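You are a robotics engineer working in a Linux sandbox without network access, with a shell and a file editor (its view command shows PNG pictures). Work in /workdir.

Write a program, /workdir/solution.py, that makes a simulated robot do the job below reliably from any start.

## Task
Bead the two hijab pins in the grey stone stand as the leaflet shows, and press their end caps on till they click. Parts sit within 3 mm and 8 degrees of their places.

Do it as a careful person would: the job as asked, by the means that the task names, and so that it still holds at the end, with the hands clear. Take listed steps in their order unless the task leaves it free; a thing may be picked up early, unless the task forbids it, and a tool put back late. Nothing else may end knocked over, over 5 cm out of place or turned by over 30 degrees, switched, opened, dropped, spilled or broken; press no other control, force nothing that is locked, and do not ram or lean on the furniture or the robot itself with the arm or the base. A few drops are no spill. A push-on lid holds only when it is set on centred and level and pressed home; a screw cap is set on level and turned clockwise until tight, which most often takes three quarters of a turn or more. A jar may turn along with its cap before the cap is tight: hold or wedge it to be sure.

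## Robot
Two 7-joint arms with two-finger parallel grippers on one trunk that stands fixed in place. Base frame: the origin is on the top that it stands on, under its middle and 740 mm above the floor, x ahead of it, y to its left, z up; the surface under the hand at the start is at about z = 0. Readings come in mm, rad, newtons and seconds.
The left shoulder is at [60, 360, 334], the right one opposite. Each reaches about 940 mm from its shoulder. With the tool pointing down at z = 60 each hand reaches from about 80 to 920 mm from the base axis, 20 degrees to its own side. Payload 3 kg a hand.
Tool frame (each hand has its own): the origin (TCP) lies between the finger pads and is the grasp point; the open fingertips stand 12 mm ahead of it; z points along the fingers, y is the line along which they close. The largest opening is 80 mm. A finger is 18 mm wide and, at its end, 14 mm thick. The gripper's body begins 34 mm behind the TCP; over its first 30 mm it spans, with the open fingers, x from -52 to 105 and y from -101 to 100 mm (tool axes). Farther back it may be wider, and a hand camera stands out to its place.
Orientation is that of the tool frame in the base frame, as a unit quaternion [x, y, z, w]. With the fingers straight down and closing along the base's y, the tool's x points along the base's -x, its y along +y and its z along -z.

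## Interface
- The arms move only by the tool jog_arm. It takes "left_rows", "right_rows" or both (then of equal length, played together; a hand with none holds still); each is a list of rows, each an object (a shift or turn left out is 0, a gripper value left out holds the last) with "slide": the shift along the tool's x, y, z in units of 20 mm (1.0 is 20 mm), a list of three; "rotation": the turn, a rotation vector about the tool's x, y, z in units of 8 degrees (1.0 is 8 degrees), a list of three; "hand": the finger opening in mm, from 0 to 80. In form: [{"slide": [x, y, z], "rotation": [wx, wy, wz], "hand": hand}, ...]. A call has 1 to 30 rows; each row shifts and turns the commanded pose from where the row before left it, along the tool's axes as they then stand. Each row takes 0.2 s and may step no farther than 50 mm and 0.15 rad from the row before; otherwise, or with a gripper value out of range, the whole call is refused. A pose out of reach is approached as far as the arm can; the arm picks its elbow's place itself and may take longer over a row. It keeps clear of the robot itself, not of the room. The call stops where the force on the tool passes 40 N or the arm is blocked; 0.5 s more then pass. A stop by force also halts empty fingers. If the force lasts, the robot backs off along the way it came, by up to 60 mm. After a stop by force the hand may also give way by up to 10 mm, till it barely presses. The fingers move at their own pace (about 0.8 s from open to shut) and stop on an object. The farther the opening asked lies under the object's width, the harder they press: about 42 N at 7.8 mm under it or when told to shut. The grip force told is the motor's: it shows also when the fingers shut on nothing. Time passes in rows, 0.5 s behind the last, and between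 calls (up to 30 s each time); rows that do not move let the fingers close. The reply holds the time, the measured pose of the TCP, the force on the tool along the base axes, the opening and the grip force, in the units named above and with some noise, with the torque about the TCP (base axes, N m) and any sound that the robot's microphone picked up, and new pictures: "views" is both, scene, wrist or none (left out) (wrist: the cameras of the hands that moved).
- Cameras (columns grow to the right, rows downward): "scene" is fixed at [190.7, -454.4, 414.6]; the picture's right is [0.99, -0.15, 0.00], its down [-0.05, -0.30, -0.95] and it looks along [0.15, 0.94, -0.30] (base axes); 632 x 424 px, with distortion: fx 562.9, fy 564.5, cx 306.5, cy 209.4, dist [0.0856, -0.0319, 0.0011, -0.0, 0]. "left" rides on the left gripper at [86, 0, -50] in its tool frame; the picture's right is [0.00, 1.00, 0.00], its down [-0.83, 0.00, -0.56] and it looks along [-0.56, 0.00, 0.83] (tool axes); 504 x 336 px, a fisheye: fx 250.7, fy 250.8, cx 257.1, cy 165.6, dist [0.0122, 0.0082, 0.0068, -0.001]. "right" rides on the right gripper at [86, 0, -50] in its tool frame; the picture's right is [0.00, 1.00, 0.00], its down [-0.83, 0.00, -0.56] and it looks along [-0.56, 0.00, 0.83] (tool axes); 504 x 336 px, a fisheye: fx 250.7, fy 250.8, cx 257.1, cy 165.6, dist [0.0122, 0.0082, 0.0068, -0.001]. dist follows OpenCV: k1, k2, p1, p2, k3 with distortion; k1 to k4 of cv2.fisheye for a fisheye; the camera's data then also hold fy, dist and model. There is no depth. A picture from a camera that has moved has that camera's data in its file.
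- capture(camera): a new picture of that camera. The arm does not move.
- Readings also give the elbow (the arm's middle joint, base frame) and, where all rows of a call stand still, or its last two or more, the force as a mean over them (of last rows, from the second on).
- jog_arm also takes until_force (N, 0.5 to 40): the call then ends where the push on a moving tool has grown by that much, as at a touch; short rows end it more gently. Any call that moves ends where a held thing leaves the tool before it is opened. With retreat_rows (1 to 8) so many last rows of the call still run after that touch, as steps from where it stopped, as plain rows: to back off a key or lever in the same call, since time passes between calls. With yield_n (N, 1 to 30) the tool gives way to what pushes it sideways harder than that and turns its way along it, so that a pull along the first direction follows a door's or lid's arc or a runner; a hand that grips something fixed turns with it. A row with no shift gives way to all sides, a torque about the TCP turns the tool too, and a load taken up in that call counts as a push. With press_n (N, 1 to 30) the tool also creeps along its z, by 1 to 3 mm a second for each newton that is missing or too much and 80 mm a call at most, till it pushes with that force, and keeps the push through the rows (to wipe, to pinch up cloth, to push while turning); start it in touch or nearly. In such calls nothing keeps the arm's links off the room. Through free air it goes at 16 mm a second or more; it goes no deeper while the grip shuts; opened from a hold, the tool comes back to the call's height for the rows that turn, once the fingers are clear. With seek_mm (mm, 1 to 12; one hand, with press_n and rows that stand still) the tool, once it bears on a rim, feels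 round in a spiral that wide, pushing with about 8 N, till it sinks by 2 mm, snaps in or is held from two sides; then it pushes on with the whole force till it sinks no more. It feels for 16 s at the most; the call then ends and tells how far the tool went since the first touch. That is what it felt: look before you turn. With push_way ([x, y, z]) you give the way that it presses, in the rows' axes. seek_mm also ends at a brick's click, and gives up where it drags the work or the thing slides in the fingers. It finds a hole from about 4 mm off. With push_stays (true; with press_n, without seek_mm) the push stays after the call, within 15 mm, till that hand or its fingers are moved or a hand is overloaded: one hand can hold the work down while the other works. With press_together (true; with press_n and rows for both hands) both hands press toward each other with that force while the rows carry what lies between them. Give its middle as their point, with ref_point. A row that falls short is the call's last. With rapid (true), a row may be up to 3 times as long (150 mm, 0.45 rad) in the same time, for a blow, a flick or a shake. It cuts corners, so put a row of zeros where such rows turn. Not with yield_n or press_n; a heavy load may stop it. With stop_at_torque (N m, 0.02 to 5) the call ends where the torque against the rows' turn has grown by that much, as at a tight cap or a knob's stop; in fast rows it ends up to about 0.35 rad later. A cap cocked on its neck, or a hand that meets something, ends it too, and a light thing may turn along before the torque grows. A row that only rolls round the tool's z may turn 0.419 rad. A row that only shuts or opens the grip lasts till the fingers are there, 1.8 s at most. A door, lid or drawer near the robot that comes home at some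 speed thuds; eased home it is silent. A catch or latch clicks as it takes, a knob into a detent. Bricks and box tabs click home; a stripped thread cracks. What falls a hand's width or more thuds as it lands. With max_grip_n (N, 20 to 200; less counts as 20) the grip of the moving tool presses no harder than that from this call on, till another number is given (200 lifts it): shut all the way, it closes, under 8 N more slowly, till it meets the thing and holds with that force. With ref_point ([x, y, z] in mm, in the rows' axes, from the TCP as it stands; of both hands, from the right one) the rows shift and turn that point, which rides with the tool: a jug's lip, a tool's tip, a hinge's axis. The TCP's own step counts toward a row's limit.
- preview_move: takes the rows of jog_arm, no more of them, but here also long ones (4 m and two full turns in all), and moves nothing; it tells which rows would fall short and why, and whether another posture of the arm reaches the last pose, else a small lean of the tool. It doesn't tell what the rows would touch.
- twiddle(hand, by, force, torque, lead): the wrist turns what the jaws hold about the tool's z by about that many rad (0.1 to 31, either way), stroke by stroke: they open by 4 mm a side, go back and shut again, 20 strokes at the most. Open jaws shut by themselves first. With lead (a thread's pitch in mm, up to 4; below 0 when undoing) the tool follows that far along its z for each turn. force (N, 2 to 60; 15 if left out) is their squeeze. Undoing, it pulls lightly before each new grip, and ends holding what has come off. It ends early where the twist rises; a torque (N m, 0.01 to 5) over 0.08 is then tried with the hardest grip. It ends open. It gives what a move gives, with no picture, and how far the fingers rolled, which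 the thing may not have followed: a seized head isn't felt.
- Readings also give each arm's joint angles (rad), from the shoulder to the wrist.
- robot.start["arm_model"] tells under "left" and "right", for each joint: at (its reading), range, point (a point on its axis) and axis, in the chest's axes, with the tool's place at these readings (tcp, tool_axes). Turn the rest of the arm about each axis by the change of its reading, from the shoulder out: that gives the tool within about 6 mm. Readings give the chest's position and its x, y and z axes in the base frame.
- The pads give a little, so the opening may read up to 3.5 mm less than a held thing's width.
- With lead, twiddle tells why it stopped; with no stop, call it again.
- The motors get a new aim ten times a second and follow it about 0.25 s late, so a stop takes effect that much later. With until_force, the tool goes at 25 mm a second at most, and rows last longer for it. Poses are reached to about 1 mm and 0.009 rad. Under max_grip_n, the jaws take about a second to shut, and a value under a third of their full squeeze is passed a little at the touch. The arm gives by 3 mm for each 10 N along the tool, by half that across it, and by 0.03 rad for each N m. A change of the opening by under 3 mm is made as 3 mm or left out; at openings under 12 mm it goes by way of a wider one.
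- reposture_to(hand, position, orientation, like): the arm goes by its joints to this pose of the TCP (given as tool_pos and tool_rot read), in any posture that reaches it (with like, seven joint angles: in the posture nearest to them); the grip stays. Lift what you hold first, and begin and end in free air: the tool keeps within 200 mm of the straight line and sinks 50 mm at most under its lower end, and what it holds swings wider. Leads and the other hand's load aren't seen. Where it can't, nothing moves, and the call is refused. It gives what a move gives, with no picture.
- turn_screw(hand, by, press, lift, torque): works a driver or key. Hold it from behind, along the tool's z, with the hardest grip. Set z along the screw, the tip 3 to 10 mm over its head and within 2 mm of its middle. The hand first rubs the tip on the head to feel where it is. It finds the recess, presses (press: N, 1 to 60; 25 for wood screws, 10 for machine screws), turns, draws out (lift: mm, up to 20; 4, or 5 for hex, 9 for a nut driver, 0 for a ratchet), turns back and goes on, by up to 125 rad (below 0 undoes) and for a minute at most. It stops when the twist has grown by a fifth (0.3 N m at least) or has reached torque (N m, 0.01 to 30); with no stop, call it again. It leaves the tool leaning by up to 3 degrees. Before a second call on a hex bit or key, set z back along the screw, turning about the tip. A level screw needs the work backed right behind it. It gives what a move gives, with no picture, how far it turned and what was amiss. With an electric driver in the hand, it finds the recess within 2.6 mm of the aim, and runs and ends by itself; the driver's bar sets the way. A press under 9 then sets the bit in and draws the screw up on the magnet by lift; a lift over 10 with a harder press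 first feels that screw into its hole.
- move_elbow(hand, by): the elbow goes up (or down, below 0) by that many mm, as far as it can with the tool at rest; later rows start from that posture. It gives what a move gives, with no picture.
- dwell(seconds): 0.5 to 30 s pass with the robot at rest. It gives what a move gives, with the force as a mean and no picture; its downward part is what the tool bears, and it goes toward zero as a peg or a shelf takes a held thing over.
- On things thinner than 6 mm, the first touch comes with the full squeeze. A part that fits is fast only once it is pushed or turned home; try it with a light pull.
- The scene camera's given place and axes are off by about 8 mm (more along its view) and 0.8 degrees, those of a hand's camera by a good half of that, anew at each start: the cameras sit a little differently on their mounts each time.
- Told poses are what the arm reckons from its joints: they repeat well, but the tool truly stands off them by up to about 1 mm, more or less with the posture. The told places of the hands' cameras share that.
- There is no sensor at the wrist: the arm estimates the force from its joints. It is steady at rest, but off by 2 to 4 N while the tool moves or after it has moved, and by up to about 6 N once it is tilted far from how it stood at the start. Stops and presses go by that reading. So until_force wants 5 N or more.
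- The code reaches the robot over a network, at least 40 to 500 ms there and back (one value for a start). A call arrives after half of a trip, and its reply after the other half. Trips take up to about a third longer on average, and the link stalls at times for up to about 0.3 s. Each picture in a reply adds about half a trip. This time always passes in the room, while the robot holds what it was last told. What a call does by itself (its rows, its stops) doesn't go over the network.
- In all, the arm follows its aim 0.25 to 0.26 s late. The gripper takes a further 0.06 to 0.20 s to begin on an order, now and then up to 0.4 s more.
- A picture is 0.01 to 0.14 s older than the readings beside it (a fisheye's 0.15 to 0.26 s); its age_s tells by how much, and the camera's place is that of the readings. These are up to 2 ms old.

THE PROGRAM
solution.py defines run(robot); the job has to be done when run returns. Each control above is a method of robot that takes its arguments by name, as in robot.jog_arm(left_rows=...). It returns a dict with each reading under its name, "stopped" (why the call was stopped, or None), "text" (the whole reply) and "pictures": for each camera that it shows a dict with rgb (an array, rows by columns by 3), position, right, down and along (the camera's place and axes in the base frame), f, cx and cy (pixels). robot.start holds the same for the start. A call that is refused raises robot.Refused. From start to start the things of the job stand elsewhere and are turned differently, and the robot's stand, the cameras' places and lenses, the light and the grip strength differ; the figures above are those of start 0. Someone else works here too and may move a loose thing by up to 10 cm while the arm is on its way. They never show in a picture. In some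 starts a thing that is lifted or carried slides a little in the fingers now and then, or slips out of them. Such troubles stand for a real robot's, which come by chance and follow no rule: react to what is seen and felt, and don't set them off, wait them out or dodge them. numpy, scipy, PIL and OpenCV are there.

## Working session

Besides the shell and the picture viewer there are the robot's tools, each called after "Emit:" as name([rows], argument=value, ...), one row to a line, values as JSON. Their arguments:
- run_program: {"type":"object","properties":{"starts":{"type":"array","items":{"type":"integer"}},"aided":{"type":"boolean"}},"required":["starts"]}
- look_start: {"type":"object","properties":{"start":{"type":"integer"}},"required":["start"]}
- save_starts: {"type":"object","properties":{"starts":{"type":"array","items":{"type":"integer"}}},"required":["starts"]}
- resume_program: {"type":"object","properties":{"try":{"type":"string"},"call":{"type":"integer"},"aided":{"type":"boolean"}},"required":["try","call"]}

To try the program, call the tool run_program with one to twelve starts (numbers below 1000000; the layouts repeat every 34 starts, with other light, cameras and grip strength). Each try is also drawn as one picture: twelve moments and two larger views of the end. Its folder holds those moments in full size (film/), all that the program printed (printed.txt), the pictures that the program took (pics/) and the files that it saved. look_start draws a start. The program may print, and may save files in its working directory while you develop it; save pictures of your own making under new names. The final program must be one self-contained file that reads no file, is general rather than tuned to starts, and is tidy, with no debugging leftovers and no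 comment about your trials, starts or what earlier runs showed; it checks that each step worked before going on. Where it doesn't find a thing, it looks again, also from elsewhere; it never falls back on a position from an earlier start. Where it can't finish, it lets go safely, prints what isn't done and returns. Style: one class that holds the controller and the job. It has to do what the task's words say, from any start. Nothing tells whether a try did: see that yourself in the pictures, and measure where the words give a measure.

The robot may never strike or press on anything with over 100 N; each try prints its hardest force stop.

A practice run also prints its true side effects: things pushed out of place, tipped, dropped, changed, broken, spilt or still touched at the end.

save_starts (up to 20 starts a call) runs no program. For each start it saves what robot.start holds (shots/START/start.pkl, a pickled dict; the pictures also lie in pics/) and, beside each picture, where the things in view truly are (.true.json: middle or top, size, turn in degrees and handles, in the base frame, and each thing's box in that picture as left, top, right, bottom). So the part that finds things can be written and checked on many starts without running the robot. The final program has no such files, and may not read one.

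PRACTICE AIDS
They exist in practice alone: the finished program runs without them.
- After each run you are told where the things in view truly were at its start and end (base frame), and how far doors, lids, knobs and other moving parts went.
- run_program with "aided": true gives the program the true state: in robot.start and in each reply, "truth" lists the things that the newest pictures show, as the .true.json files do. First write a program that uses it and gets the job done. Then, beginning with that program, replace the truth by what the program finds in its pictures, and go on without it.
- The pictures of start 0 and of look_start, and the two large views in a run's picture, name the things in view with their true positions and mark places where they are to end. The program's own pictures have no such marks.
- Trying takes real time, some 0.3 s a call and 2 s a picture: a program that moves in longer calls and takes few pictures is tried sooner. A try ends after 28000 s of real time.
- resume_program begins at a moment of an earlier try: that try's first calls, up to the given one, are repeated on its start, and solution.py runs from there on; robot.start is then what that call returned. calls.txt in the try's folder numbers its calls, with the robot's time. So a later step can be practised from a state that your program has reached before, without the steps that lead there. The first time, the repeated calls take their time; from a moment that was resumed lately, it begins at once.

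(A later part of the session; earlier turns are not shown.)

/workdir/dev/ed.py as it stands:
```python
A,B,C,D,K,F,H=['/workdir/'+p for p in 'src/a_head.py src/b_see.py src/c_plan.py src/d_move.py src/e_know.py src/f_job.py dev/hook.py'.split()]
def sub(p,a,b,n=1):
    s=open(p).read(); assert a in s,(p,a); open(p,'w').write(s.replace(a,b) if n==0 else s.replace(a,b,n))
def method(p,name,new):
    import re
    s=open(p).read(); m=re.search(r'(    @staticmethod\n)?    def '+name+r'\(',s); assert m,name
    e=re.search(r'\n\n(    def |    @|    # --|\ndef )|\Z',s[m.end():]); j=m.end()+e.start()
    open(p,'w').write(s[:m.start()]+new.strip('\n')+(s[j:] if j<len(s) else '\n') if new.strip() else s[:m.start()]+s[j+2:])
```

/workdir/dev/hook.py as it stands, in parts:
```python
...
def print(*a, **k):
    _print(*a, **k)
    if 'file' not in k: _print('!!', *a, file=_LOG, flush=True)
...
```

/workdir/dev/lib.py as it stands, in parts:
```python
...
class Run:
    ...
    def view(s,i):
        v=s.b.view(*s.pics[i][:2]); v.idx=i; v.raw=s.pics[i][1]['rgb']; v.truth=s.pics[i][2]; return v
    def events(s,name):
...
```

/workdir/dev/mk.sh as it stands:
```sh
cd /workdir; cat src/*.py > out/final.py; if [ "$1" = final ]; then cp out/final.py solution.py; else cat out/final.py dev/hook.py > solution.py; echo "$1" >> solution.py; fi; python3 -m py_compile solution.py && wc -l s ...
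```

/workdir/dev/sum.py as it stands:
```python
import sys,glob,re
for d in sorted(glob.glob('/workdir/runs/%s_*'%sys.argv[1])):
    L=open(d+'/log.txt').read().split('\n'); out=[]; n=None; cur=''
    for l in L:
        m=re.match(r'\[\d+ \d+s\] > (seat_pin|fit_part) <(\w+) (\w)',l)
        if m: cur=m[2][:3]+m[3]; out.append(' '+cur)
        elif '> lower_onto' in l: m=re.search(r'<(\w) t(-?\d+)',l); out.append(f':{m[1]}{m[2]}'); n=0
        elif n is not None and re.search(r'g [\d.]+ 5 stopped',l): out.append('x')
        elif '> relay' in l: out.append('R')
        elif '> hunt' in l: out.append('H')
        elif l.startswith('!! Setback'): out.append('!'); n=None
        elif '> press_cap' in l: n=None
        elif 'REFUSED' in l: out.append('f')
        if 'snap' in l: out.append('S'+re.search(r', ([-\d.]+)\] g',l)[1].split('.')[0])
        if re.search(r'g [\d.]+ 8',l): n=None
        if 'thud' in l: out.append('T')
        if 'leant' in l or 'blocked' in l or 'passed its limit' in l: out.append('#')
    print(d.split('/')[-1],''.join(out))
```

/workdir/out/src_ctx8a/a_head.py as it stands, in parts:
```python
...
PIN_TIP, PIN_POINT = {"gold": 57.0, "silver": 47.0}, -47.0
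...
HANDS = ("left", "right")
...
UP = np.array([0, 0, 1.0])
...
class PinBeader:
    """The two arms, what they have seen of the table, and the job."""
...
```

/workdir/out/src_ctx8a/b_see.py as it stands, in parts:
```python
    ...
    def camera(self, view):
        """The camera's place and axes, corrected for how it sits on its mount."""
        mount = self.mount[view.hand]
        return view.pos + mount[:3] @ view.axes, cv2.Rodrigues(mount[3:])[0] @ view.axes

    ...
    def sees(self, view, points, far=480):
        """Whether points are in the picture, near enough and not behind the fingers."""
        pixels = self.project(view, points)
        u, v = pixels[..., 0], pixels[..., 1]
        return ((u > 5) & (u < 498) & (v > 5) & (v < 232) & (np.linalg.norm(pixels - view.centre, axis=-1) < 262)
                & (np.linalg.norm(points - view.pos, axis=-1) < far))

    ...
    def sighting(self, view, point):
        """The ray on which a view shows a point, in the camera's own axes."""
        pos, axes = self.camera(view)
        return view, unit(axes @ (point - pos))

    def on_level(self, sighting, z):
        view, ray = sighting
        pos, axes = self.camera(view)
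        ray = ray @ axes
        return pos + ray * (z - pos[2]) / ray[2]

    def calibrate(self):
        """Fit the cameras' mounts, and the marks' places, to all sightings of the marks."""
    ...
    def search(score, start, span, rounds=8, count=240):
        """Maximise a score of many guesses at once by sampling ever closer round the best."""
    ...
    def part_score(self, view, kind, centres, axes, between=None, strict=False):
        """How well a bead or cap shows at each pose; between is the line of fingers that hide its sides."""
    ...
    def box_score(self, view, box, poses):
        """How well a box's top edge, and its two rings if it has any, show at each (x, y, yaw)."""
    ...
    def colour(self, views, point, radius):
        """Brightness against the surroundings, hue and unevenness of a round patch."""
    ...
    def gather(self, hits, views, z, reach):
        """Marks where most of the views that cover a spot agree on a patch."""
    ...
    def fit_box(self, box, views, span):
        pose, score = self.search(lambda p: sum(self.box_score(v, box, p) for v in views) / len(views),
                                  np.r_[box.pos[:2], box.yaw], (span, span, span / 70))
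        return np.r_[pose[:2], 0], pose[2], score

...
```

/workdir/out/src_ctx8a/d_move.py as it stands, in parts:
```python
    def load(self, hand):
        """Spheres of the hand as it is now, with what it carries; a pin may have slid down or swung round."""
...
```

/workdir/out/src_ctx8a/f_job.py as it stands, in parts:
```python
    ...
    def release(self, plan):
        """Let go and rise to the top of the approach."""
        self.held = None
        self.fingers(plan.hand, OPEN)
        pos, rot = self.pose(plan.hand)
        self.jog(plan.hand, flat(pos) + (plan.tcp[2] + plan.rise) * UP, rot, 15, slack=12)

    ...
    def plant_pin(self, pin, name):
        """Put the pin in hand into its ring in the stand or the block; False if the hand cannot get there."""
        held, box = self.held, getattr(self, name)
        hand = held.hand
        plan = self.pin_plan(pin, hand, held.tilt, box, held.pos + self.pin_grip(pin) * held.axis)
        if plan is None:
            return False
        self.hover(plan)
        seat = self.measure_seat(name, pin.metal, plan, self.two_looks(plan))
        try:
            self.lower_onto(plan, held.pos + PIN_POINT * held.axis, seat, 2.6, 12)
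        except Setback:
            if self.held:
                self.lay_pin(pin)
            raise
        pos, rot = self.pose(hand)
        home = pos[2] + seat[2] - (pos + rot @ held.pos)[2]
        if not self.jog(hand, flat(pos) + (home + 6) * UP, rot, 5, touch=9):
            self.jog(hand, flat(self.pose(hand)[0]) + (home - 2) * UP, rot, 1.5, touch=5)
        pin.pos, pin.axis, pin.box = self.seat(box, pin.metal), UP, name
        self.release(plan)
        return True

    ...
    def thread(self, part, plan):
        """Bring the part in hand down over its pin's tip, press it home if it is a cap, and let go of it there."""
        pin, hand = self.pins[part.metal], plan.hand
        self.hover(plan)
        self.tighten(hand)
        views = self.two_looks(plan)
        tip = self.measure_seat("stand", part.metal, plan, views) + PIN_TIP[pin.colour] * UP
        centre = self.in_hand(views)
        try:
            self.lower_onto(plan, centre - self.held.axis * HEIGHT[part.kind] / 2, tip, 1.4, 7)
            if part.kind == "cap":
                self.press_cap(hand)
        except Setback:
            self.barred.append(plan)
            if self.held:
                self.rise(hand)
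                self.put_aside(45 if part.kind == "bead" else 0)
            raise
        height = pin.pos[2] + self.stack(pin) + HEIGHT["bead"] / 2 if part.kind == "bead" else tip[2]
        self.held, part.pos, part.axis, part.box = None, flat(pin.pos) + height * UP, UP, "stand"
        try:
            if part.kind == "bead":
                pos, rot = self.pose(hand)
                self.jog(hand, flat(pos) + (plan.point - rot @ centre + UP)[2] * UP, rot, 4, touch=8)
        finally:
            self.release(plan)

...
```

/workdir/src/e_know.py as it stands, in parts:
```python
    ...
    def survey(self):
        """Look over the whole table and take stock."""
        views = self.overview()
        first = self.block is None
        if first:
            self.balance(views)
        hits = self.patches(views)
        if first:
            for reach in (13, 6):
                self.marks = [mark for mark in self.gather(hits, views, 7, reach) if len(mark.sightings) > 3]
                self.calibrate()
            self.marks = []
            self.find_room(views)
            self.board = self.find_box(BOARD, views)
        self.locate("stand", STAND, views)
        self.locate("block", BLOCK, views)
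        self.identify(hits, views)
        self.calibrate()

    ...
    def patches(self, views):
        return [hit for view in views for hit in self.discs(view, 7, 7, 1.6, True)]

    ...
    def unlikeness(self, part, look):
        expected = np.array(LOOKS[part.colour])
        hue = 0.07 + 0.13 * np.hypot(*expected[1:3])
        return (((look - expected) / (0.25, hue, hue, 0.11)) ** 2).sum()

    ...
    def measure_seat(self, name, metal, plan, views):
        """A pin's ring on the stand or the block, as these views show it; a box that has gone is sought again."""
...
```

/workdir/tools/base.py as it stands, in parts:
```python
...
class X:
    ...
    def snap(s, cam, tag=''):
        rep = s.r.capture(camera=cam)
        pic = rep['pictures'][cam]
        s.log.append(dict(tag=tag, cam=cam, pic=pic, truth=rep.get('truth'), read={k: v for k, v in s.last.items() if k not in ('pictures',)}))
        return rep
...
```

View /workdir/out/v.png

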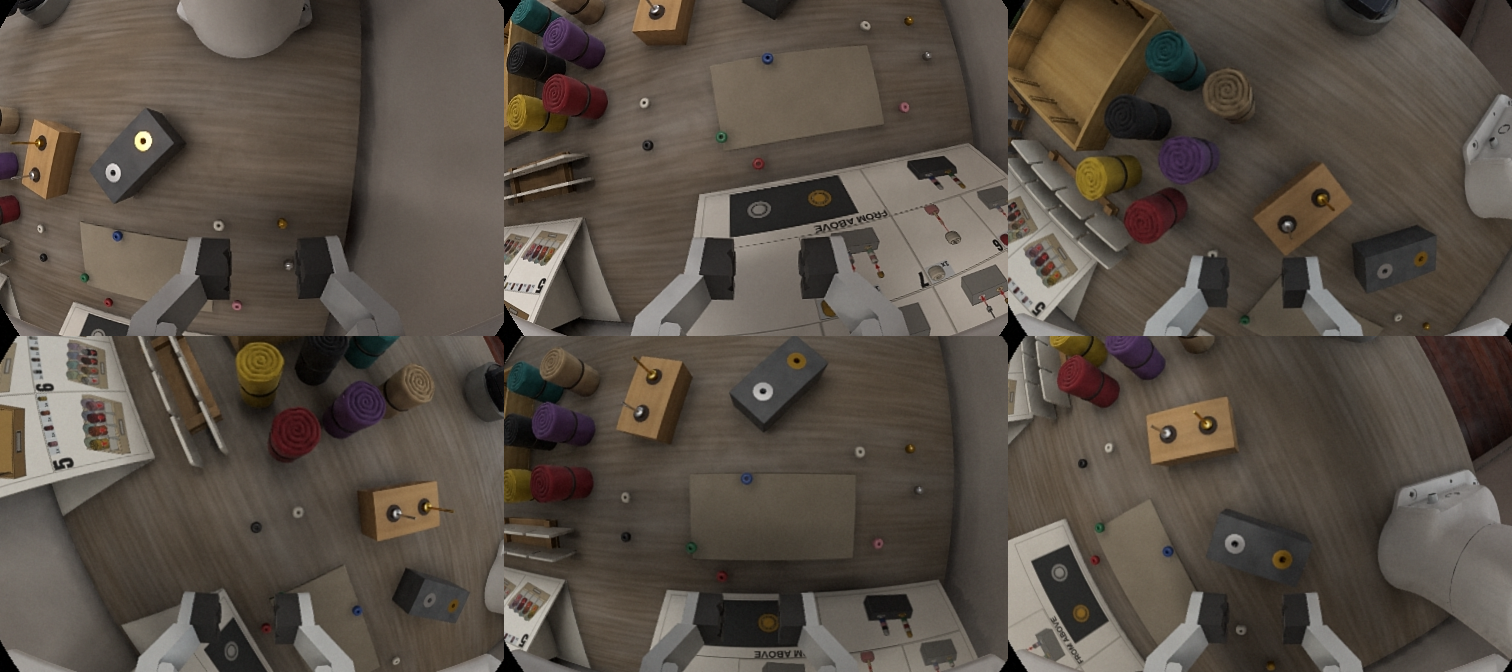

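```bash
cd /workdir; sh dev/mk.sh >/dev/null; cd dev; cat > cb0.py <<'E'
from lib import *
out={}; seen=set()
for f in sorted(glob.glob('/workdir/runs/0[234]*/log.pkl'),reverse=True):
    name=f.split('/')[3]; st=name.split('start')[1]
    if st in seen or int(name[:3])<27 or int(name[:3]) in (37,38,39,40,41): continue
    try: r=Run(name)
    except Exception as e: continue
    if len(r.pics)<40 or not r.pics[0][2]: continue
    n=min(k for k in r.snap if k>5) if r.snap else 36
    idx=[i for i,p in enumerate(r.pics) if p[3]<=n]
    if not 8<=len(idx)<=10: print(name,len(idx)); continue
    seen.add(st); mount=dict(r.mount); r.b.mount={h:np.zeros(6) for h in HANDS}
    views=[r.view(i) for i in idx]; hits=r.b.patches(views)
    tr={}
    for v in views:
        for t in v.truth:
            if t['name'] in('bead','end cap'): tr[tuple(t['centre'])]=1
    light=[SimpleNamespace(hand=v.hand,pos=v.pos,axes=v.axes,centre=v.centre,focal=v.focal,lens=v.lens) for v in views]
    out[name]=(light,[(s,views.index(next(v for v in views if v is h[0])) if 0 else [k for k,v in enumerate(views) if v is h[0]][0],h[1]) for s,h in hits],mount,np.array(list(tr)))
pickle.dump(out,open('/workdir/out/cb.pkl','wb'))
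M=np.array([[o[2][h] for h in HANDS] for o in out.values()]).reshape(-1,6); M[:,3:]=np.degrees(M[:,3:])
print(len(out),M.std(0),abs(M).max(0),np.mean([len(o[1]) for o in out.values()]))
E
time OMP_NUM_THREADS=1 python cb0.py
```

```text
036_start205 20
033_start170 30
028_start26 20
69 [2.62 3.05 5.49 0.25 0.27 0.27] [ 7.48  8.67 14.97  0.6   0.82  0.8 ] 236.47826086956522
real	2m29.848s
user	2m40.500s
sys	0m12.659s
```

```bash
cd /workdir/dev; grep -v '^    \.' ../runs/033_start170/log.txt | grep -v hover | head -12 | cut -c1-150;  grep -v '^    \.' ../runs/028_start26/log.txt | grep -v hover | head -8 | cut -c1-150; cat > cb1.py <<'E'
from lib import *
import time
D=pickle.load(open('/workdir/out/cb.pkl','rb'))
def case(name,scale,seed):
    light,hits,mount,truth=D[name]; b=PinBeader(SimpleNamespace(start={})); b.mount=dict(mount)
    ref=[SimpleNamespace(**vars(v)) for v in light]; rb=PinBeader(SimpleNamespace(start={})); rb.mount=dict(mount)
    views=[SimpleNamespace(**vars(v)) for v in light]
    if scale:
        rng=np.random.default_rng(seed*1000+sum(map(ord,name)))
        m={h:rng.normal(0,1,6)*np.r_[3,3,5.5,np.radians([.3,.3,.3])]*scale for h in HANDS}
        for v in views:
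            pos,axes=b.camera(v); v.axes=cv2.Rodrigues(-m[v.hand][3:])[0]@axes; v.pos=pos-m[v.hand][:3]@v.axes
    b.mount={h:np.zeros(6) for h in HANDS}
    H=[(s,(views[k],ray)) for s,k,ray in hits]
    def err():
        e={h:[] for h in HANDS}
        for v,r in zip(views,ref):
            for p in truth:
                if rb.sees(r,p,400): e[v.hand].append(np.linalg.norm(b.on_level((v,rb.sighting(r,p)[1]),p[2])-p))
        return max(np.sqrt(np.mean(np.square(x))) for x in e.values() if x)
    return b,views,H,err
def reaches(*rs):
    def f(b,views,hits):
        for reach in rs:
            b.marks=[m for m in b.gather(hits,views,7,reach) if len(m.sightings)>3]; b.calibrate()
    return f
def bench(fn,label,scales=((0,0),(1,1),(1.5,2),(2,3))):
    t=time.time(); out=[]
    for scale,seed in scales:
        E=[]
        for name in D:
            b,views,H,err=case(name,scale,seed); fn(b,views,H); E.append(err())
        E=np.array(E); out.append(f's{scale}: med {np.median(E):.2f} p90 {np.percentile(E,90):.2f} >3:{(E>3).sum()} >5:{(E>5).sum()}')
    print(label,' | '.join(out),f'{time.time()-t:.0f}s',flush=True)
if __name__=='__main__':
    bench(reaches(13,6),'13,6'); bench(reaches(22,13,6),'22,13,6'); bench(reaches(18,10,6),'18,10,6')
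E
OMP_NUM_THREADS=1 python cb1.py
```

```text
[0 0s] > survey
[35]   calibrate -> None [-0.3   4.17  1.89][-0.32  0.39  0.01] [ 0.41  0.83 -4.66][ 0.06 -0.01  0.54]
[35]   calibrate -> None [-0.31  3.42  1.86][-0.3   0.49 -0.03] [ 0.11  0.02 -3.36][-0.1  -0.04  0.31]
!! Setback: the stand is not in sight.
[35 43s] > survey
[68]   calibrate -> None [-1.53  1.47 -0.67][ 0.24  0.45 -0.08] [ 0.05 -1.48 -5.06][ 0.06  0.15 -0.07]
[68]   calibrate -> None [-1.02  2.32 -0.06][ 0.15  0.44 -0.1 ] [ 0.43 -0.7  -2.95][ 0.18 -0.02  0.2 ]
!! Setback: the stand is not in sight.
[68 92s] > survey
[102]   calibrate -> None [-3.59  2.15  2.89][ 0.22  0.22 -0.1 ] [-0.7  -0.39 -1.37][ 0.02 -0.1  -0.03]
[102]   calibrate -> None [-2.55  2.17  3.52][ 0.11  0.33 -0.03] [ 0.42 -0.59 -0.52][-0.06 -0.03  0.1 ]
[102]   calibrate -> None [-3.31  1.23  3.38][ 0.25  0.16 -0.09] [ 0.67 -0.79  1.39][-0.1  -0.14  0.08]
[0 0s] > survey
[35]   calibrate -> None [ 0.43 -1.76  2.7 ][ 0.14  0.16 -0.39] [-1.75  1.77 -2.87][-0.27 -0.28  0.24]
[35]   calibrate -> None [ 1.48 -1.32  1.86][ 0.19  0.21 -0.3 ] [ 0.28  1.99 -5.21][-0.11 -0.02  0.33]
!! Setback: the block is not in sight.
[35 36s] > survey
[68]   calibrate -> None [1.61 0.41 1.83][-0.07  0.28 -0.29] [ 0.22 -1.74 -5.11][0.64 0.04 0.29]
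[68]   calibrate -> None [1.61 1.42 0.97][-0.17  0.23 -0.17] [ 0.22  0.45 -5.92][0.29 0.01 0.25]
[68]   calibrate -> None [0.65 1.35 3.49][-0.17  0.08 -0.27] [ 0.04  1.31 -3.28][ 0.05 -0.02  0.19]
13,6 s0: med 1.35 p90 1.77 >3:0 >5:0 | s1: med 1.28 p90 1.76 >3:0 >5:0 | s1.5: med 1.48 p90 2.78 >3:7 >5:6 | s2: med 1.55 p90 13.27 >3:19 >5:17 41s
22,13,6 s0: med 1.37 p90 1.85 >3:0 >5:0 | s1: med 1.39 p90 1.84 >3:1 >5:0 | s1.5: med 1.41 p90 1.90 >3:0 >5:0 | s2: med 1.42 p90 2.16 >3:3 >5:1 63s
18,10,6 s0: med 1.40 p90 1.84 >3:1 >5:0 | s1: med 1.39 p90 1.80 >3:1 >5:0 | s1.5: med 1.39 p90 1.95 >3:2 >5:0 | s2: med 1.52 p90 2.65 >3:6 >5:4 67s
```

```bash
cd /workdir/dev; cat > cb2.py <<'E'
from cb1 import *
r=Run('036_start205'); mount=dict(r.mount); r.b.mount={h:np.zeros(6) for h in HANDS}
for k,idx in enumerate((range(10),range(10,20))):
    views=[r.view(i) for i in idx]; hits=r.b.patches(views)
    tr={tuple(t['centre']):1 for v in views for t in v.truth if t['name'] in('bead','end cap')}
    light=[SimpleNamespace(hand=v.hand,pos=v.pos,axes=v.axes,centre=v.centre,focal=v.focal,lens=v.lens) for v in views]
    D['205_%d'%k]=(light,[(s,[k for k,v in enumerate(views) if v is h[0]][0],h[1]) for s,h in hits],mount,np.array(list(tr)))
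for rs in ((13,6),(22,13,6),(28,18,11,6),(24,17,11,6),(22,22,13,6)):
    for n in ('205_0','205_1'):
        b,v,H,err=case(n,0,0); reaches(*rs)(b,v,H); print(n,round(err(),2),end=' ')
    bench(reaches(*rs),str(rs),((0,0),(1,1),(1,5),(2,3),(2,4)))
E
OMP_NUM_THREADS=1 python cb2.py
```

```text
205_0 15.02 205_1 10.03 (13, 6) s0: med 1.37 p90 1.87 >3:2 >5:2 | s1: med 1.35 p90 1.77 >3:1 >5:0 | s1: med 1.31 p90 2.01 >3:2 >5:2 | s2: med 1.58 p90 14.54 >3:20 >5:18 | s2: med 1.36 p90 3.13 >3:10 >5:7 57s
205_0 2.44 205_1 2.88 (22, 13, 6) s0: med 1.39 p90 1.91 >3:0 >5:0 | s1: med 1.39 p90 1.87 >3:2 >5:0 | s1: med 1.41 p90 1.91 >3:0 >5:0 | s2: med 1.44 p90 2.39 >3:3 >5:1 | s2: med 1.34 p90 1.93 >3:3 >5:2 85s
205_0 2.44 205_1 2.75 (28, 18, 11, 6) s0: med 1.42 p90 1.85 >3:0 >5:0 | s1: med 1.40 p90 2.29 >3:2 >5:0 | s1: med 1.37 p90 1.91 >3:0 >5:0 | s2: med 1.47 p90 2.18 >3:0 >5:0 | s2: med 1.41 p90 1.89 >3:1 >5:0 105s
205_0 2.46 205_1 2.65 (24, 17, 11, 6) s0: med 1.46 p90 1.91 >3:0 >5:0 | s1: med 1.41 p90 1.85 >3:2 >5:0 | s1: med 1.35 p90 1.91 >3:0 >5:0 | s2: med 1.49 p90 2.21 >3:2 >5:2 | s2: med 1.41 p90 1.89 >3:1 >5:0 96s
205_0 2.44 205_1 2.75 (22, 22, 13, 6) s0: med 1.39 p90 1.91 >3:0 >5:0 | s1: med 1.39 p90 1.84 >3:2 >5:0 | s1: med 1.41 p90 1.92 >3:0 >5:0 | s2: med 1.44 p90 2.08 >3:1 >5:0 | s2: med 1.35 p90 1.91 >3:1 >5:0 95s
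```

```bash
cd /workdir; sed -i 's/for reach in (13, 6):/for reach in (28, 18, 11, 6):/' src/e_know.py; sh dev/mk.sh; cd dev; cat > sv.py <<'E'
from lib import *
import re
seen=set(); k=0; part=int(sys.argv[1])
for f in sorted(glob.glob('/workdir/runs/0[2345]*/log.pkl'),reverse=True):
    name=f.split('/')[3]; st=name.split('start')[1]
    if st in seen or int(name[:3])<27 or int(name[:3]) in (37,38,39,40,41): continue
    seen.add(st); k+=1
    if k%2!=part: continue
    try: r=Run(name)
    except Exception as e: continue
    if len(r.pics)<40 or not r.pics[0][2]: continue
    L=open(f[:-3]+'txt').read(); n=int(re.search(r'\[(\d+)\]   calibrate',L)[1])
    idx=[i for i,p in enumerate(r.pics) if p[3]<=n]
    b=r.b=PinBeader(SimpleNamespace(start={})); views=[r.view(i) for i in idx]; b.overview=lambda:views
    try: b.survey()
    except Setback as e: print(name,'SETBACK',e,flush=True); continue
    T={(t['name'],tuple(t['centre'])):t for v in views for t in v.truth}
    def near(p,names): return min((np.linalg.norm(np.array(t['centre'][:2])-p[:2]) for t in T.values() if t['name'] in names),default=99)
    ref=[l for l in L.split('\n') if 'survey -> ' in l][0]
    refs=re.findall(r'<(\w+ \w+) (None|\[.*?\])',ref)[:11]; notes=[]
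    for p,(nm,q) in zip(b.parts,refs):
        if p.pos is None: notes.append(p.name+' None'); continue
        e=near(p.pos,{'bead':('bead',),'cap':('end cap',),'pin':('hijab pin',)}[p.kind])
        if e>3.5: notes.append(f'{p.name} off {e:.1f}')
        if q!='None' and p.colour!='white' and np.linalg.norm(np.array(q[1:-1].split(),float)[:2]-p.pos[:2])>8: notes.append(p.name+' differs')
    print(name,len(idx),f'stand {near(b.stand.pos,("pin stand",)):.1f} {b.stand.score:.2f} block {near(b.block.pos,("wooden block",)):.1f} {b.block.score:.2f} board',b.board and f'{near(b.board.pos,("bead board",)):.1f}',*notes,flush=True)
E
(OMP_NUM_THREADS=1 python sv.py 0 > ../out/sv0.txt 2>&1 & OMP_NUM_THREADS=1 python sv.py 1 > ../out/sv1.txt 2>&1; wait); cat ../out/sv?.txt | wc -l; cat ../out/sv?.txt | awk 'NF>10 || $4>2.5 || $7>2.5 || $10>4 || $10=="None" || $5<0.66 || $8<0.66 || /SETBACK/'
```

```text
1914 solution.py
70
035_start181 10 stand 0.2 0.77 block 0.4 0.84 board 1.1 gold cap None
034_start196 10 stand 0.8 0.68 block 0.8 0.81 board 0.7 gold cap None
032_start136 10 stand 4.0 0.64 block 1.3 0.87 board 0.5
042_start215 10 stand 0.4 0.89 block 0.2 0.92 board 0.4 gold cap None
036_start204 10 stand 2.7 0.69 block 0.7 0.83 board 0.2
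034_start184 10 stand 0.2 0.83 block 1.0 0.96 board 1.2 white bead off 3.6
028_start26 10 stand 1.6 0.74 block 1.5 0.91 board 1.5 gold cap None
```

```bash
cd /workdir/dev; cat > ms.py <<'E'
from lib import *
part=int(sys.argv[1]); out=[]
for f in sorted(glob.glob('/workdir/runs/03[456]*/log.pkl')+glob.glob('/workdir/runs/042*/log.pkl'))[part::2]:
    name=f.split('/')[3]; r=Run(name); snaps={}
    for call,a,res,truth in r.events('measure_seat'):
        k=max(k for k in r.snap if k<=call)
        class U(pickle.Unpickler):
            def persistent_load(s,i): return None
        box=U(io.BytesIO(r.snap[k])).load()[a[0]]
        pos,yaw,sc=r.b.fit_box(box,a[3],4)
        out.append((round(sc,2),round(box.score,2),round(float(np.linalg.norm(pos-box.pos)),1),round(float(np.degrees(yaw-box.yaw)),1),name,call,a[0]))
pickle.dump(out,open(f'../out/ms{part}.pkl','wb'))
E
(OMP_NUM_THREADS=1 python ms.py 0 & OMP_NUM_THREADS=1 python ms.py 1; wait); python - <<'E'
import pickle,numpy as np
o=sum((pickle.load(open(f'/workdir/out/ms{k}.pkl','rb')) for k in (0,1)),[])
print(len(o),np.percentile([x[0] for x in o],[1,5,25,50,75]))
for x in sorted(o)[:12]: print(x)
print()
for x in sorted(o,key=lambda x:-x[2])[:10]: print(x)
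E
```

```text
620 [0.4619 0.52   0.7375 0.8    0.86  ]
(0.4, 0.66, 1.1, -0.1, '042_start213', 320, 'stand')
(0.41, 0.66, 1.0, -0.0, '042_start213', 251, 'stand')
(0.41, 0.66, 1.2, 0.1, '042_start213', 189, 'stand')
(0.43, 0.66, 0.9, 0.3, '042_start213', 428, 'stand')
(0.44, 0.69, 1.9, 0.2, '034_start179', 243, 'stand')
(0.45, 0.69, 1.6, 0.3, '034_start179', 176, 'stand')
(0.46, 0.79, 1.0, 0.4, '042_start211', 447, 'stand')
(0.47, 0.69, 1.7, -0.9, '034_start179', 416, 'stand')
(0.47, 0.79, 0.9, 0.6, '034_start177', 417, 'stand')
(0.49, 0.74, 0.6, 0.3, '042_start216', 400, 'stand')
(0.49, 0.76, 0.5, 0.1, '034_start175', 420, 'stand')
(0.49, 0.77, 0.8, 0.2, '035_start181', 509, 'stand')

(0.62, 0.75, 5.2, -3.1, '036_start200', 270, 'stand')
(0.68, 0.75, 5.1, -4.3, '036_start200', 98, 'stand')
(0.57, 0.76, 4.2, -6.1, '035_start178', 366, 'stand')
(0.53, 0.76, 3.3, -3.7, '035_start178', 299, 'stand')
(0.98, 0.69, 3.1, -0.8, '036_start205', 89, 'block')
(0.55, 0.7, 2.7, 4.5, '035_start191', 336, 'stand')
(0.97, 0.94, 2.6, 0.1, '034_start176', 53, 'block')
(0.98, 0.81, 2.5, -0.3, '042_start208', 95, 'block')
(0.66, 0.76, 2.4, -2.9, '035_start178', 403, 'stand')
(0.98, 0.69, 2.3, -0.0, '036_start205', 119, 'block')
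```

```bash
cd /workdir/dev; cat > ms2.py <<'E'
from lib import *
out=[]
for f in sorted(glob.glob('/workdir/runs/03[456]*/log.pkl')+glob.glob('/workdir/runs/042*/log.pkl')):
    name=f.split('/')[3]; r=Run(name)
    for n,call,pre,res,truth in r.ev:
        if n!='measure_seat': continue
        a=pickle.loads(pre)[0]
        if a[0]!='stand': continue
        T=[t for t in truth if t['name']=='pin stand']
        if not T: out.append((99,name,call,None)); continue
        t=T[0]; y=np.radians(t['turn'] if 'turn' in t else t['yaw']); s=np.array(t['centre'][:2])+np.array([np.cos(y),np.sin(y)])*(-28 if a[1]=='gold' else 28)
        out.append((round(float(np.linalg.norm(res[:2]-s)),1),name,call,(res[:2]-s).round(1)))
print(np.percentile([x[0] for x in out],[50,90,99]))
for x in sorted(out,key=lambda x:-x[0])[:14]: print(*x)
E
OMP_NUM_THREADS=1 python ms2.py 2>&1 | tail -20; python sum.py 035 | grep '178\|191'
```

```text
[0.9 1.5 2.1]
2.9 035_start185 71 [-1.7  2.3]
2.6 035_start191 252 [-2.   1.7]
2.2 035_start185 231 [-1.8  1.4]
2.2 035_start185 287 [-1.8  1.4]
2.1 035_start180 183 [ 0.8 -1.9]
2.1 035_start185 102 [-1.5  1.4]
2.1 035_start185 166 [-1.6  1.4]
2.0 034_start177 69 [-1.1  1.7]
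2.0 035_start185 134 [-1.2  1.6]
2.0 035_start185 258 [-1.1  1.7]
2.0 042_start208 113 [-1.7  1.1]
1.9 034_start175 99 [ 1.1 -1.5]
1.9 035_start185 196 [-1.1  1.6]
1.9 035_start191 167 [-1.9  0.2]
035_start178  golp:r45xx silp:r35x greb:l45 blub:r35 whib:r35 pinb:r35 redb:r35 blab:r35 whib:r35 golc:l45xS12 silc:l45xxxS9
035_start191  golpf! golp:r25x silp:r25x greb:r25 blub:l25 whib:r25xx pinb:r35 redb:r25 blab:l35 whib:l35 golc:l35xS9 silc:l25S9
```

```bash
cd /workdir/dev; for r in 035_start178 035_start191; do OMP_NUM_THREADS=1 python tl.py $r | grep -v '^0 ->'; done; cat tl.py; grep -n -A32 'measure_seat' ../runs/035_start178/log.txt | awk -F'[-:]' '{print}' | sed -n '/\[231\]\|\[23[0-9]\]/,+2p' | head -5; awk '/^\[2[5-7][0-9] .*> lower_onto/,/shows/' ../runs/035_start178/log.txt | cut -c1-150
```

```text
106 -> 117 wooden block ([228.0, 207.0, 25.0], -19.0)
84 -> 97 wooden block ([225.0, 162.0, 25.0], 22.0)
121 -> 132 wooden block ([224.0, 163.0, 25.0], 23.0)
import pickle,sys
P=pickle.load(open(f'/workdir/runs/{sys.argv[1]}/log.pkl','rb'))[0]
last={}
for h,p,t,n in P:
    for x in t:
        if x['name'] in('pin stand','wooden block','bead board','leaflet_','divider holder'):
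            s=(x['centre'],x.get('turn',x.get('yaw')))
            if x['name'] not in last or last[x['name']][0]!=s: print(last.get(x['name'],(0,0))[1],'->',n,x['name'],s)
            last[x['name']]=(s,n)
221:[230]   measure_seat stand -> [207.51 360.16  52.  ]  TRUE [208.0, 361.0, 57.0] tilt 0
222-[230]   in_hand (<v> <v>) -> [-6.61 -0.39  9.65]  was [-6.14  0.    9.98] [ 0.57  0.01 -0.82] world [210.25 329.89 143.8 ] TRUE [211.0, 329.0, 143.0] tilt 0
223-[230 313s] > lower_onto <r t35 h140 c1.3 p[209. 361.  87.] y0> [-9.47 -0.42 13.75] [207.51 360.16 109.  ] 1.40 7
230-[238]   shows <white bead [208.6 361.   76. ] > -> True 
231-[238 323s] > fit_part <pink bead [538.2 180.6  10. ] >
[262 351s] > lower_onto <r t35 h170 c0.3 p[222. 307.  77.] y0> [-9.56 -0.41 13.45] [221.16 305.45  99.  ] 1.40 7
    .263 jog r [221.2 306.  145.8] F [0.1, 0.9, -0.2] g 13.8 
    .264 jog r [221.  306.4 119.3] F [1.1, 1.4, 0.0] g 13.9 7
    .265 jog r [221.  306.3 119.3] F [1.2, 1.5, 0.0] g 13.8 
    .266 jog r [222.  305.8 119.2] F [0.8, 1.4, 0.7] g 13.8 
    .267 jog r [220.8 306.2 119.4] F [0.4, 0.5, 0.4] g 13.8 
    .268 jog r [221.4 305.3 119. ] F [1.3, 1.4, 1.3] g 13.9 
    .269 jog r [221.1 305.3 118.7] F [0.7, 1.1, 1.7] g 13.8 
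    .270 jog r [221.  305.6 108.7] F [1.0, 1.0, -0.7] g 13.8 5
    .271 jog r [221.7 305.7  89.3] F [0.8, 1.7, 0.0] g 13.8 8
    .272 jog r [221.6 305.7  89.4] F [0.9, 1.6, -0.2] g 23.8 
    .273 jog r [221.4 305.2 146. ] F [-0.7, 1.5, -0.5] g 23.8 
[275]   shows <pink bead [221.8 306.6  76. ] > -> True 
```

```bash
cd /workdir/dev; cat > ms3.py <<'E'
from lib import *
part=int(sys.argv[1]); out=[]
for f in sorted(glob.glob('/workdir/runs/03[456]*/log.pkl')+glob.glob('/workdir/runs/042*/log.pkl'))[part::2]:
    name=f.split('/')[3]
    if name=='036_start200': continue
    r=Run(name); b=r.b
    for call,a,res,truth in r.events('measure_seat'):
        if a[0]!='stand': continue
        k=max(k for k in r.snap if k<=call)
        class U(pickle.Unpickler):
            def persistent_load(s,i): return None
        box=U(io.BytesIO(r.snap[k])).load()[a[0]]; views=a[3]
        t=[t for t in truth if t['name']=='pin stand'][0]; y=np.radians(t.get('turn',t.get('yaw'))); s=np.array(t['centre'][:2])+np.array([np.cos(y),np.sin(y)])*(-28 if a[1]=='gold' else 28)
        row=[]
        for w,cap in ((0,1),(.04,2),(.08,3)):
            pose,sc=b.search(lambda p: sum(b.box_score(v,box,p) for v in views)/len(views)-w*np.minimum((np.degrees(p[:,2]-box.yaw)/cap)**2,1),np.r_[box.pos[:2],box.yaw],(4,4,4/70))
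            seat=b.seat(SimpleNamespace(**{**vars(box),'pos':np.r_[pose[:2],0],'yaw':pose[2]}),a[1])
            row.append((*(seat[:2]-s),(np.degrees(pose[2]-y)+180)%360-180))
        out.append((name,call,a[1],np.array(row),(np.degrees(box.yaw-y)+180)%360-180))
pickle.dump(out,open(f'../out/ms{part}.pkl','wb'))
E
(OMP_NUM_THREADS=1 python ms3.py 0 & OMP_NUM_THREADS=1 python ms3.py 1; wait); python - <<'E'
import pickle,numpy as np
np.set_printoptions(precision=2,suppress=True,linewidth=200)
o=sum((pickle.load(open(f'/workdir/out/ms{k}.pkl','rb')) for k in (0,1)),[])
R=np.array([x[3] for x in o]); print(len(o),'survey yaw err',np.percentile([abs(x[4]) for x in o],[50,90,99,100]))
for k in range(3): print(np.percentile(np.hypot(R[:,k,0],R[:,k,1]),[50,90,99,100]),np.percentile(abs(R[:,k,2]),[50,90,99,100]))
for x in sorted(o,key=lambda x:-abs(x[3][0,2]))[:8]: print(x[:3],x[3].ravel())
E
```

```text
516 survey yaw err [0.37 0.54 1.45 1.45]
[0.91 1.51 2.09 2.86] [0.32 0.62 2.22 6.48]
[0.91 1.51 2.12 3.  ] [0.33 0.57 1.13 3.33]
[0.91 1.52 2.2  2.96] [0.33 0.57 1.11 1.41]
('035_start178', 366, 'gold') [-0.93 -0.19 -6.48 -0.74 -1.01 -0.35 -0.73 -1.   -0.41]
('035_start191', 336, 'gold') [-1.33  0.22  4.96 -2.06  1.12  0.85 -1.98  1.11  0.82]
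('035_start191', 167, 'gold') [-1.87  0.23  4.77 -1.88 -0.55  0.21 -1.91 -0.59  0.26]
('035_start178', 299, 'gold') [-0.99 -0.96 -4.06 -0.85 -0.98 -0.39 -0.86 -0.98 -0.4 ]
('035_start178', 403, 'gold') [-0.32 -1.23 -3.25 -0.25 -1.24 -3.33 -2.1  -1.35 -1.41]
('034_start196', 264, 'silver') [-0.32  0.48  2.26  0.05  0.35 -0.05  0.04  0.31 -0.06]
('035_start191', 252, 'gold') [-2.04  1.66  2.02 -1.96  2.28  0.77 -1.94  2.24  0.82]
('036_start195', 343, 'gold') [-0.13 -0.99  1.33 -0.3  -1.11  1.03 -0.3  -1.08  1.07]
```

```bash
cd /workdir/dev; cat > e4.py <<'E'
from ed import *
sub(F,'''        tip = self.measure_seat("stand", part.metal, plan, views) + PIN_TIP[pin.colour] * UP
''','''        pin.pos = self.measure_seat("stand", part.metal, plan, views)
        tip = pin.pos + PIN_TIP[pin.colour] * UP
''')
sub(F,'''        pin.pos, pin.axis, pin.box = self.seat(box, pin.metal), UP, name
        self.release(plan)''','''        pin.pos, pin.axis, pin.box = seat, UP, name
        self.release(plan)''')
E
python e4.py; cd ..; for f in $(grep -l 'slipped' runs/0*/log.txt | grep -v 033_); do echo "== $f"; grep -B14 'slipped' $f | grep '^    \.' | awk '{ if ($0 ~ / g (1[01234]|2)\.[0-9] / || $0 ~ / g 0.0 /) print}' | sed 's/ F \[.*\] g/ g/; s/stopped.*//' | tr -s ' ' | tr '\n' ';' | cut -c1-400; echo; done
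```

```text
== runs/020_start17/log.txt
 .367 jog r [254.3 268.3 118.7] g 13.0 ; .368 jog r [253.6 267.6 118.7] g 13.0 ; .369 jog r [253.7 267.6 118.8] g 13.0 ; .370 jog r [253.6 267.9 115.5] g 13.0 5 ; .371 jog r [254.3 267.1 120.5] g 13.0 ; .372 jog r [254. 267.1 135.1] g 13.0 ; .373 jog r [253.9 267.2 180.6] g 13.0 15; .374 rep r [307.9 322.9 167.9] g 13.0 ; .375 rep r [334. 366.5 152.2] g 13.0 ; .376 rep r [336. 394.6 142.8] g 0.0 h

== runs/021_start17/log.txt
 .416 jog l [302.6 288.6 121.8] g 11.6 ; .417 jog l [303. 288.4 120.8] g 11.6 heard: snap; .418 jog l [303.8 288.4 119.6] g 11.9 ; .419 jog l [304.4 288.7 116. ] g 11.9 ; .420 jog l [301.7 288.2 153.3] g 11.9 15; .421 rep l [334.4 346.4 151.9] g 13.0 ; .422 rep l [348.5 389.5 114.3] g 0.0 heard: thud, thud ;

== runs/027_start17/log.txt
 .381 jog l [282.1 349.3 18.2] g 11.9 ; .382 jog l [281.4 349. 59.3] g 11.9 ; .383 rep l [314.1 349.8 93.6] g 11.9 ; .384 rep l [368.6 348.8 145.3] g 0.0 heard: thud ;

== runs/027_start23/log.txt
 .316 jog l [433.4 76.4 15.8] g 14.2 ; .317 jog l [433.2 76.3 58.1] g 14.2 ; .318 rep l [442.8 109.7 54. ] g 0.0 ;

== runs/027_start25/log.txt
 .418 jog r [392.2 208.2 17.2] g 11.6 ; .419 jog r [391.9 208.3 60.1] g 12.0 ; .420 rep r [392. 208.1 59. ] g 0.0 ;

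== runs/028_start19/log.txt
 .514 jog r [411.3 405.7 16.4] g 12.0 ; .515 jog r [411.6 406. 57.9] g 12.0 ; .516 rep r [409.4 397.1 95.4] g 12.0 ; .517 rep r [400.2 385.6 134.2] g 12.0 ; .518 rep r [384.4 372.9 174.4] g 12.0 ; .519 rep r [361.3 357.5 213.9] g 12.0 ; .520 rep r [334.2 340.3 254.8] g 0.0 heard: thud ; .547 jog r [335.3 342.4 16.7] g 12.0 ; .548 jog r [335.4 341.8 58.2] g 0.0 ;

== runs/028_start27/log.txt
 .122 jog r [488.1 393.9 20.3] g 14.0 ; .123 jog r [487.9 393.7 62.7] g 14.0 ; .124 rep r [486.9 391.9 252.4] g 13.6 ; .125 rep r [474.2 379.5 227.4] g 0.0 heard: thud ;

== runs/032_start143/log.txt
 .428 jog l [379.8 300.9 16.2] g 11.6 ; .429 jog l [380. 301. 58.9] g 11.6 ; .430 rep l [379.7 301. 90.2] g 0.0 ;

== runs/034_start139/log.txt
 .92 jog r [295.1 183.4 78.2] g 2.4 ; .93 jog r [294.6 183.8 145.4] g 0.0 ; .207 jog r [508.8 132. 16.4] g 14.3 ; .208 jog r [508.5 131.3 58.2] g 14.3 ; .209 rep r [507.3 129.2 247.6] g 14.3 ; .210 rep r [453. 197.1 208.9] g 0.0 heard: thud ;

== runs/034_start158/log.txt
 .227 jog r [467.3 136.1 21.3] g 14.0 ; .228 jog r [467. 135.4 61.7] g 14.0 ; .229 rep r [454.9 158.9 68.4] g 0.0 ;

== runs/035_start180/log.txt
 .369 jog r [207.5 353.2 15.2] g 12.0 ; .370 jog r [207.9 353.1 57.3] g 0.0 ;

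== runs/036_start207/log.txt
 .428 jog l [335.9 464.1 17.4] g 11.5 ; .429 jog l [335.6 463.6 59.4] g 11.5 ; .430 rep l [334.4 463.6 106.3] g 0.0 ;

== runs/042_start200/log.txt
 .352 jog r [473.5 121.6 16.5] g 13.4 ; .353 jog r [473.7 120.8 57.5] g 13.4 ; .354 rep r [473.4 118.6 247.5] g 13.4 ; .355 rep r [400.8 199.6 182.1] g 0.0 heard: thud ;
```

```bash
cd /workdir; sh dev/mk.sh >/dev/null; cd dev; cat dropone.py; cat > pa.py <<'E'
from lib import *
part=int(sys.argv[1]); out=[]
for f in sorted(glob.glob('/workdir/runs/03[456]*/log.pkl')+glob.glob('/workdir/runs/042*/log.pkl'))[part::2]:
    name=f.split('/')[3]
    if name=='036_start200': continue
    r=Run(name); b=r.b
    for call,a,res,truth in r.events('shows'):
        if not res or a[0].kind=='pin' or a[0].box!='stand': continue
        k=max(k for k in r.snap if k<=call)
        class U(pickle.Unpickler):
            def persistent_load(s,i): return None
        S=U(io.BytesIO(r.snap[k])).load(); parts=S['parts']; v=a[1][0]
        i=next(i for i,p in enumerate(parts) if not p.done); parts[i].done=True
        for metal in PIN_TIP:
            mine=[p for p in parts if p.metal==metal]; n=sum(p.done for p in mine)
            for j,present in ((n-1,1),(n,0)):
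                if not 1<=j<len(mine): continue
                p=mine[j]; pos=mine[0].pos+UP*(9+10*(j-1)+5 if p.kind=='bead' else PIN_TIP[metal])
                if not b.sees(v,pos): continue
                q,sc=b.search(lambda x:b.part_score(v,p.kind,x,UP+0*x,strict=True),pos,(2,2,0),5,96)
                look=b.colour([v],q,4.6)
                out.append((p.colour+metal[0]+str(j),present,sc,b.unlikeness(p,look),b.unlikeness(mine[j-1],look),*look,np.linalg.norm(q-pos)))
pickle.dump(out,open(f'../out/ms{part}.pkl','wb'))
E
(OMP_NUM_THREADS=1 python pa.py 0 & OMP_NUM_THREADS=1 python pa.py 1; wait); python - <<'E'
import pickle,numpy as np
np.set_printoptions(precision=2,suppress=True,linewidth=200)
o=sum((pickle.load(open(f'/workdir/out/ms{k}.pkl','rb')) for k in (0,1)),[])
for n in sorted({x[0] for x in o},key=lambda n:n[-2:]):
    for pr in (1,0):
        A=np.array([x[2:] for x in o if x[0]==n and x[1]==pr])
        if len(A): print(f'{n:9}',pr,len(A),'sc',np.percentile(A[:,0],[0,5,50,95,100]),'unl',np.percentile(A[:,1],[0,5,50,95,100]).round(),'shows',(A[:,1]<A[:,2]).mean().round(2))
E
```

```text
_rng=np.random.default_rng()
_todo={}
def _drop(s):
    h=s.held.hand; _todo.pop(s.held.part.colour)
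    print('TEST DROP',s.held.part.name,s.pose(h)[0].round(),file=_LOG)
    s.robot.jog_arm(**{f'{h}_rows':[{'hand':24.0}]}); s.command('jog_arm',**{f'{h}_rows':[{'hand':0.0}]})
_cmd=PinBeader.command
def _c(s,control,**k):
    _cmd(s,control,**k)
    if s.held and s.held.part.kind=='pin' and s.held.part.colour in _todo and 'hand' not in str(k.get('left_rows',''))+str(k.get('right_rows','')):
        _todo[s.held.part.colour]-=1
        if _todo[s.held.part.colour]<0: _drop(s)
PinBeader.command=_c
def _work(s):
    _todo.update(gold=_rng.integers(0,5),silver=_rng.integers(0,5))
    s.attempt(s.survey)
    for pin in s.parts[:2]: s.attempt(s.seat_pin,pin)
PinBeader.work=_workTraceback (most recent call last):
  File "/workdir/dev/pa.py", line 13, in <module>
    i=next(i for i,p in enumerate(parts) if not p.done); parts[i].done=True
StopIteration
Traceback (most recent call last):
  File "/workdir/dev/pa.py", line 13, in <module>
    i=next(i for i,p in enumerate(parts) if not p.done); parts[i].done=True
StopIteration
```

```bash
cd /workdir/dev; sed -i 's/if k<=call)/if k<call)/' pa.py; (OMP_NUM_THREADS=1 python pa.py 0 & OMP_NUM_THREADS=1 python pa.py 1; wait); cat > pa2.py <<'E'
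import pickle,numpy as np
np.set_printoptions(precision=2,suppress=True,linewidth=200)
o=sum((pickle.load(open(f'/workdir/out/ms{k}.pkl','rb')) for k in (0,1)),[])
for n in sorted({x[0] for x in o},key=lambda n:n[-2:]):
    for pr in (1,0):
        A=np.array([x[2:] for x in o if x[0]==n and x[1]==pr])
        if len(A): print(f'{n:9}',pr,len(A),'sc',np.percentile(A[:,0],[0,5,50,95,100]),'unl',np.percentile(A[:,1],[0,5,50,95,100]).round(),'shows',(A[:,1]<A[:,2]).mean().round(2))
E
python pa2.py
```

```text
greeng1   1 82 sc [0.38 0.47 0.57 0.69 1.06] unl [1. 1. 2. 6. 7.] shows 1.0
whiteg2   1 73 sc [0.42 0.48 0.59 0.67 0.7 ] unl [1. 1. 3. 5. 8.] shows 1.0
whiteg2   0 81 sc [0.09 0.22 0.47 0.63 0.99] unl [ 25.  36.  66.  95. 106.] shows 0.0
redg3     1 75 sc [0.37 0.49 0.61 0.72 0.76] unl [1. 1. 2. 6. 9.] shows 1.0
redg3     0 64 sc [0.12 0.22 0.49 0.66 0.74] unl [29. 34. 40. 47. 54.] shows 0.0
whiteg4   1 30 sc [0.55 0.62 0.72 0.82 0.83] unl [1. 1. 3. 6. 6.] shows 1.0
whiteg4   0 65 sc [0.07 0.29 0.51 0.61 0.71] unl [ 26.  96. 196. 262. 310.] shows 0.0
goldg5    1 30 sc [0.46 0.57 0.64 0.67 0.69] unl [ 2.  2.  4. 10. 14.] shows 1.0
goldg5    0 18 sc [0.18 0.19 0.36 0.61 0.61] unl [18. 27. 42. 51. 53.] shows 0.0
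blues1    1 75 sc [0.34 0.39 0.5  0.71 0.83] unl [0. 0. 2. 5. 5.] shows 1.0
blues1    0 36 sc [0.2  0.27 0.39 0.47 0.52] unl [31. 32. 38. 44. 50.] shows 0.0
pinks2    1 64 sc [0.49 0.54 0.61 0.7  0.79] unl [0. 1. 2. 5. 8.] shows 1.0
pinks2    0 69 sc [0.22 0.27 0.42 0.66 0.78] unl [46. 52. 73. 90. 95.] shows 0.0
blacks3   1 94 sc [0.26 0.37 0.54 0.75 0.83] unl [ 0.  2.  5. 11. 47.] shows 1.0
blacks3   0 62 sc [0.18 0.27 0.52 0.68 0.78] unl [36. 39. 55. 70. 78.] shows 0.0
silvers4  1 7 sc [0.45 0.46 0.53 0.6  0.61] unl [ 7.  7. 12. 22. 24.] shows 1.0
silvers4  0 84 sc [0.13 0.25 0.53 0.79 0.84] unl [ 1.  2.  4.  7. 10.] shows 0.58
```

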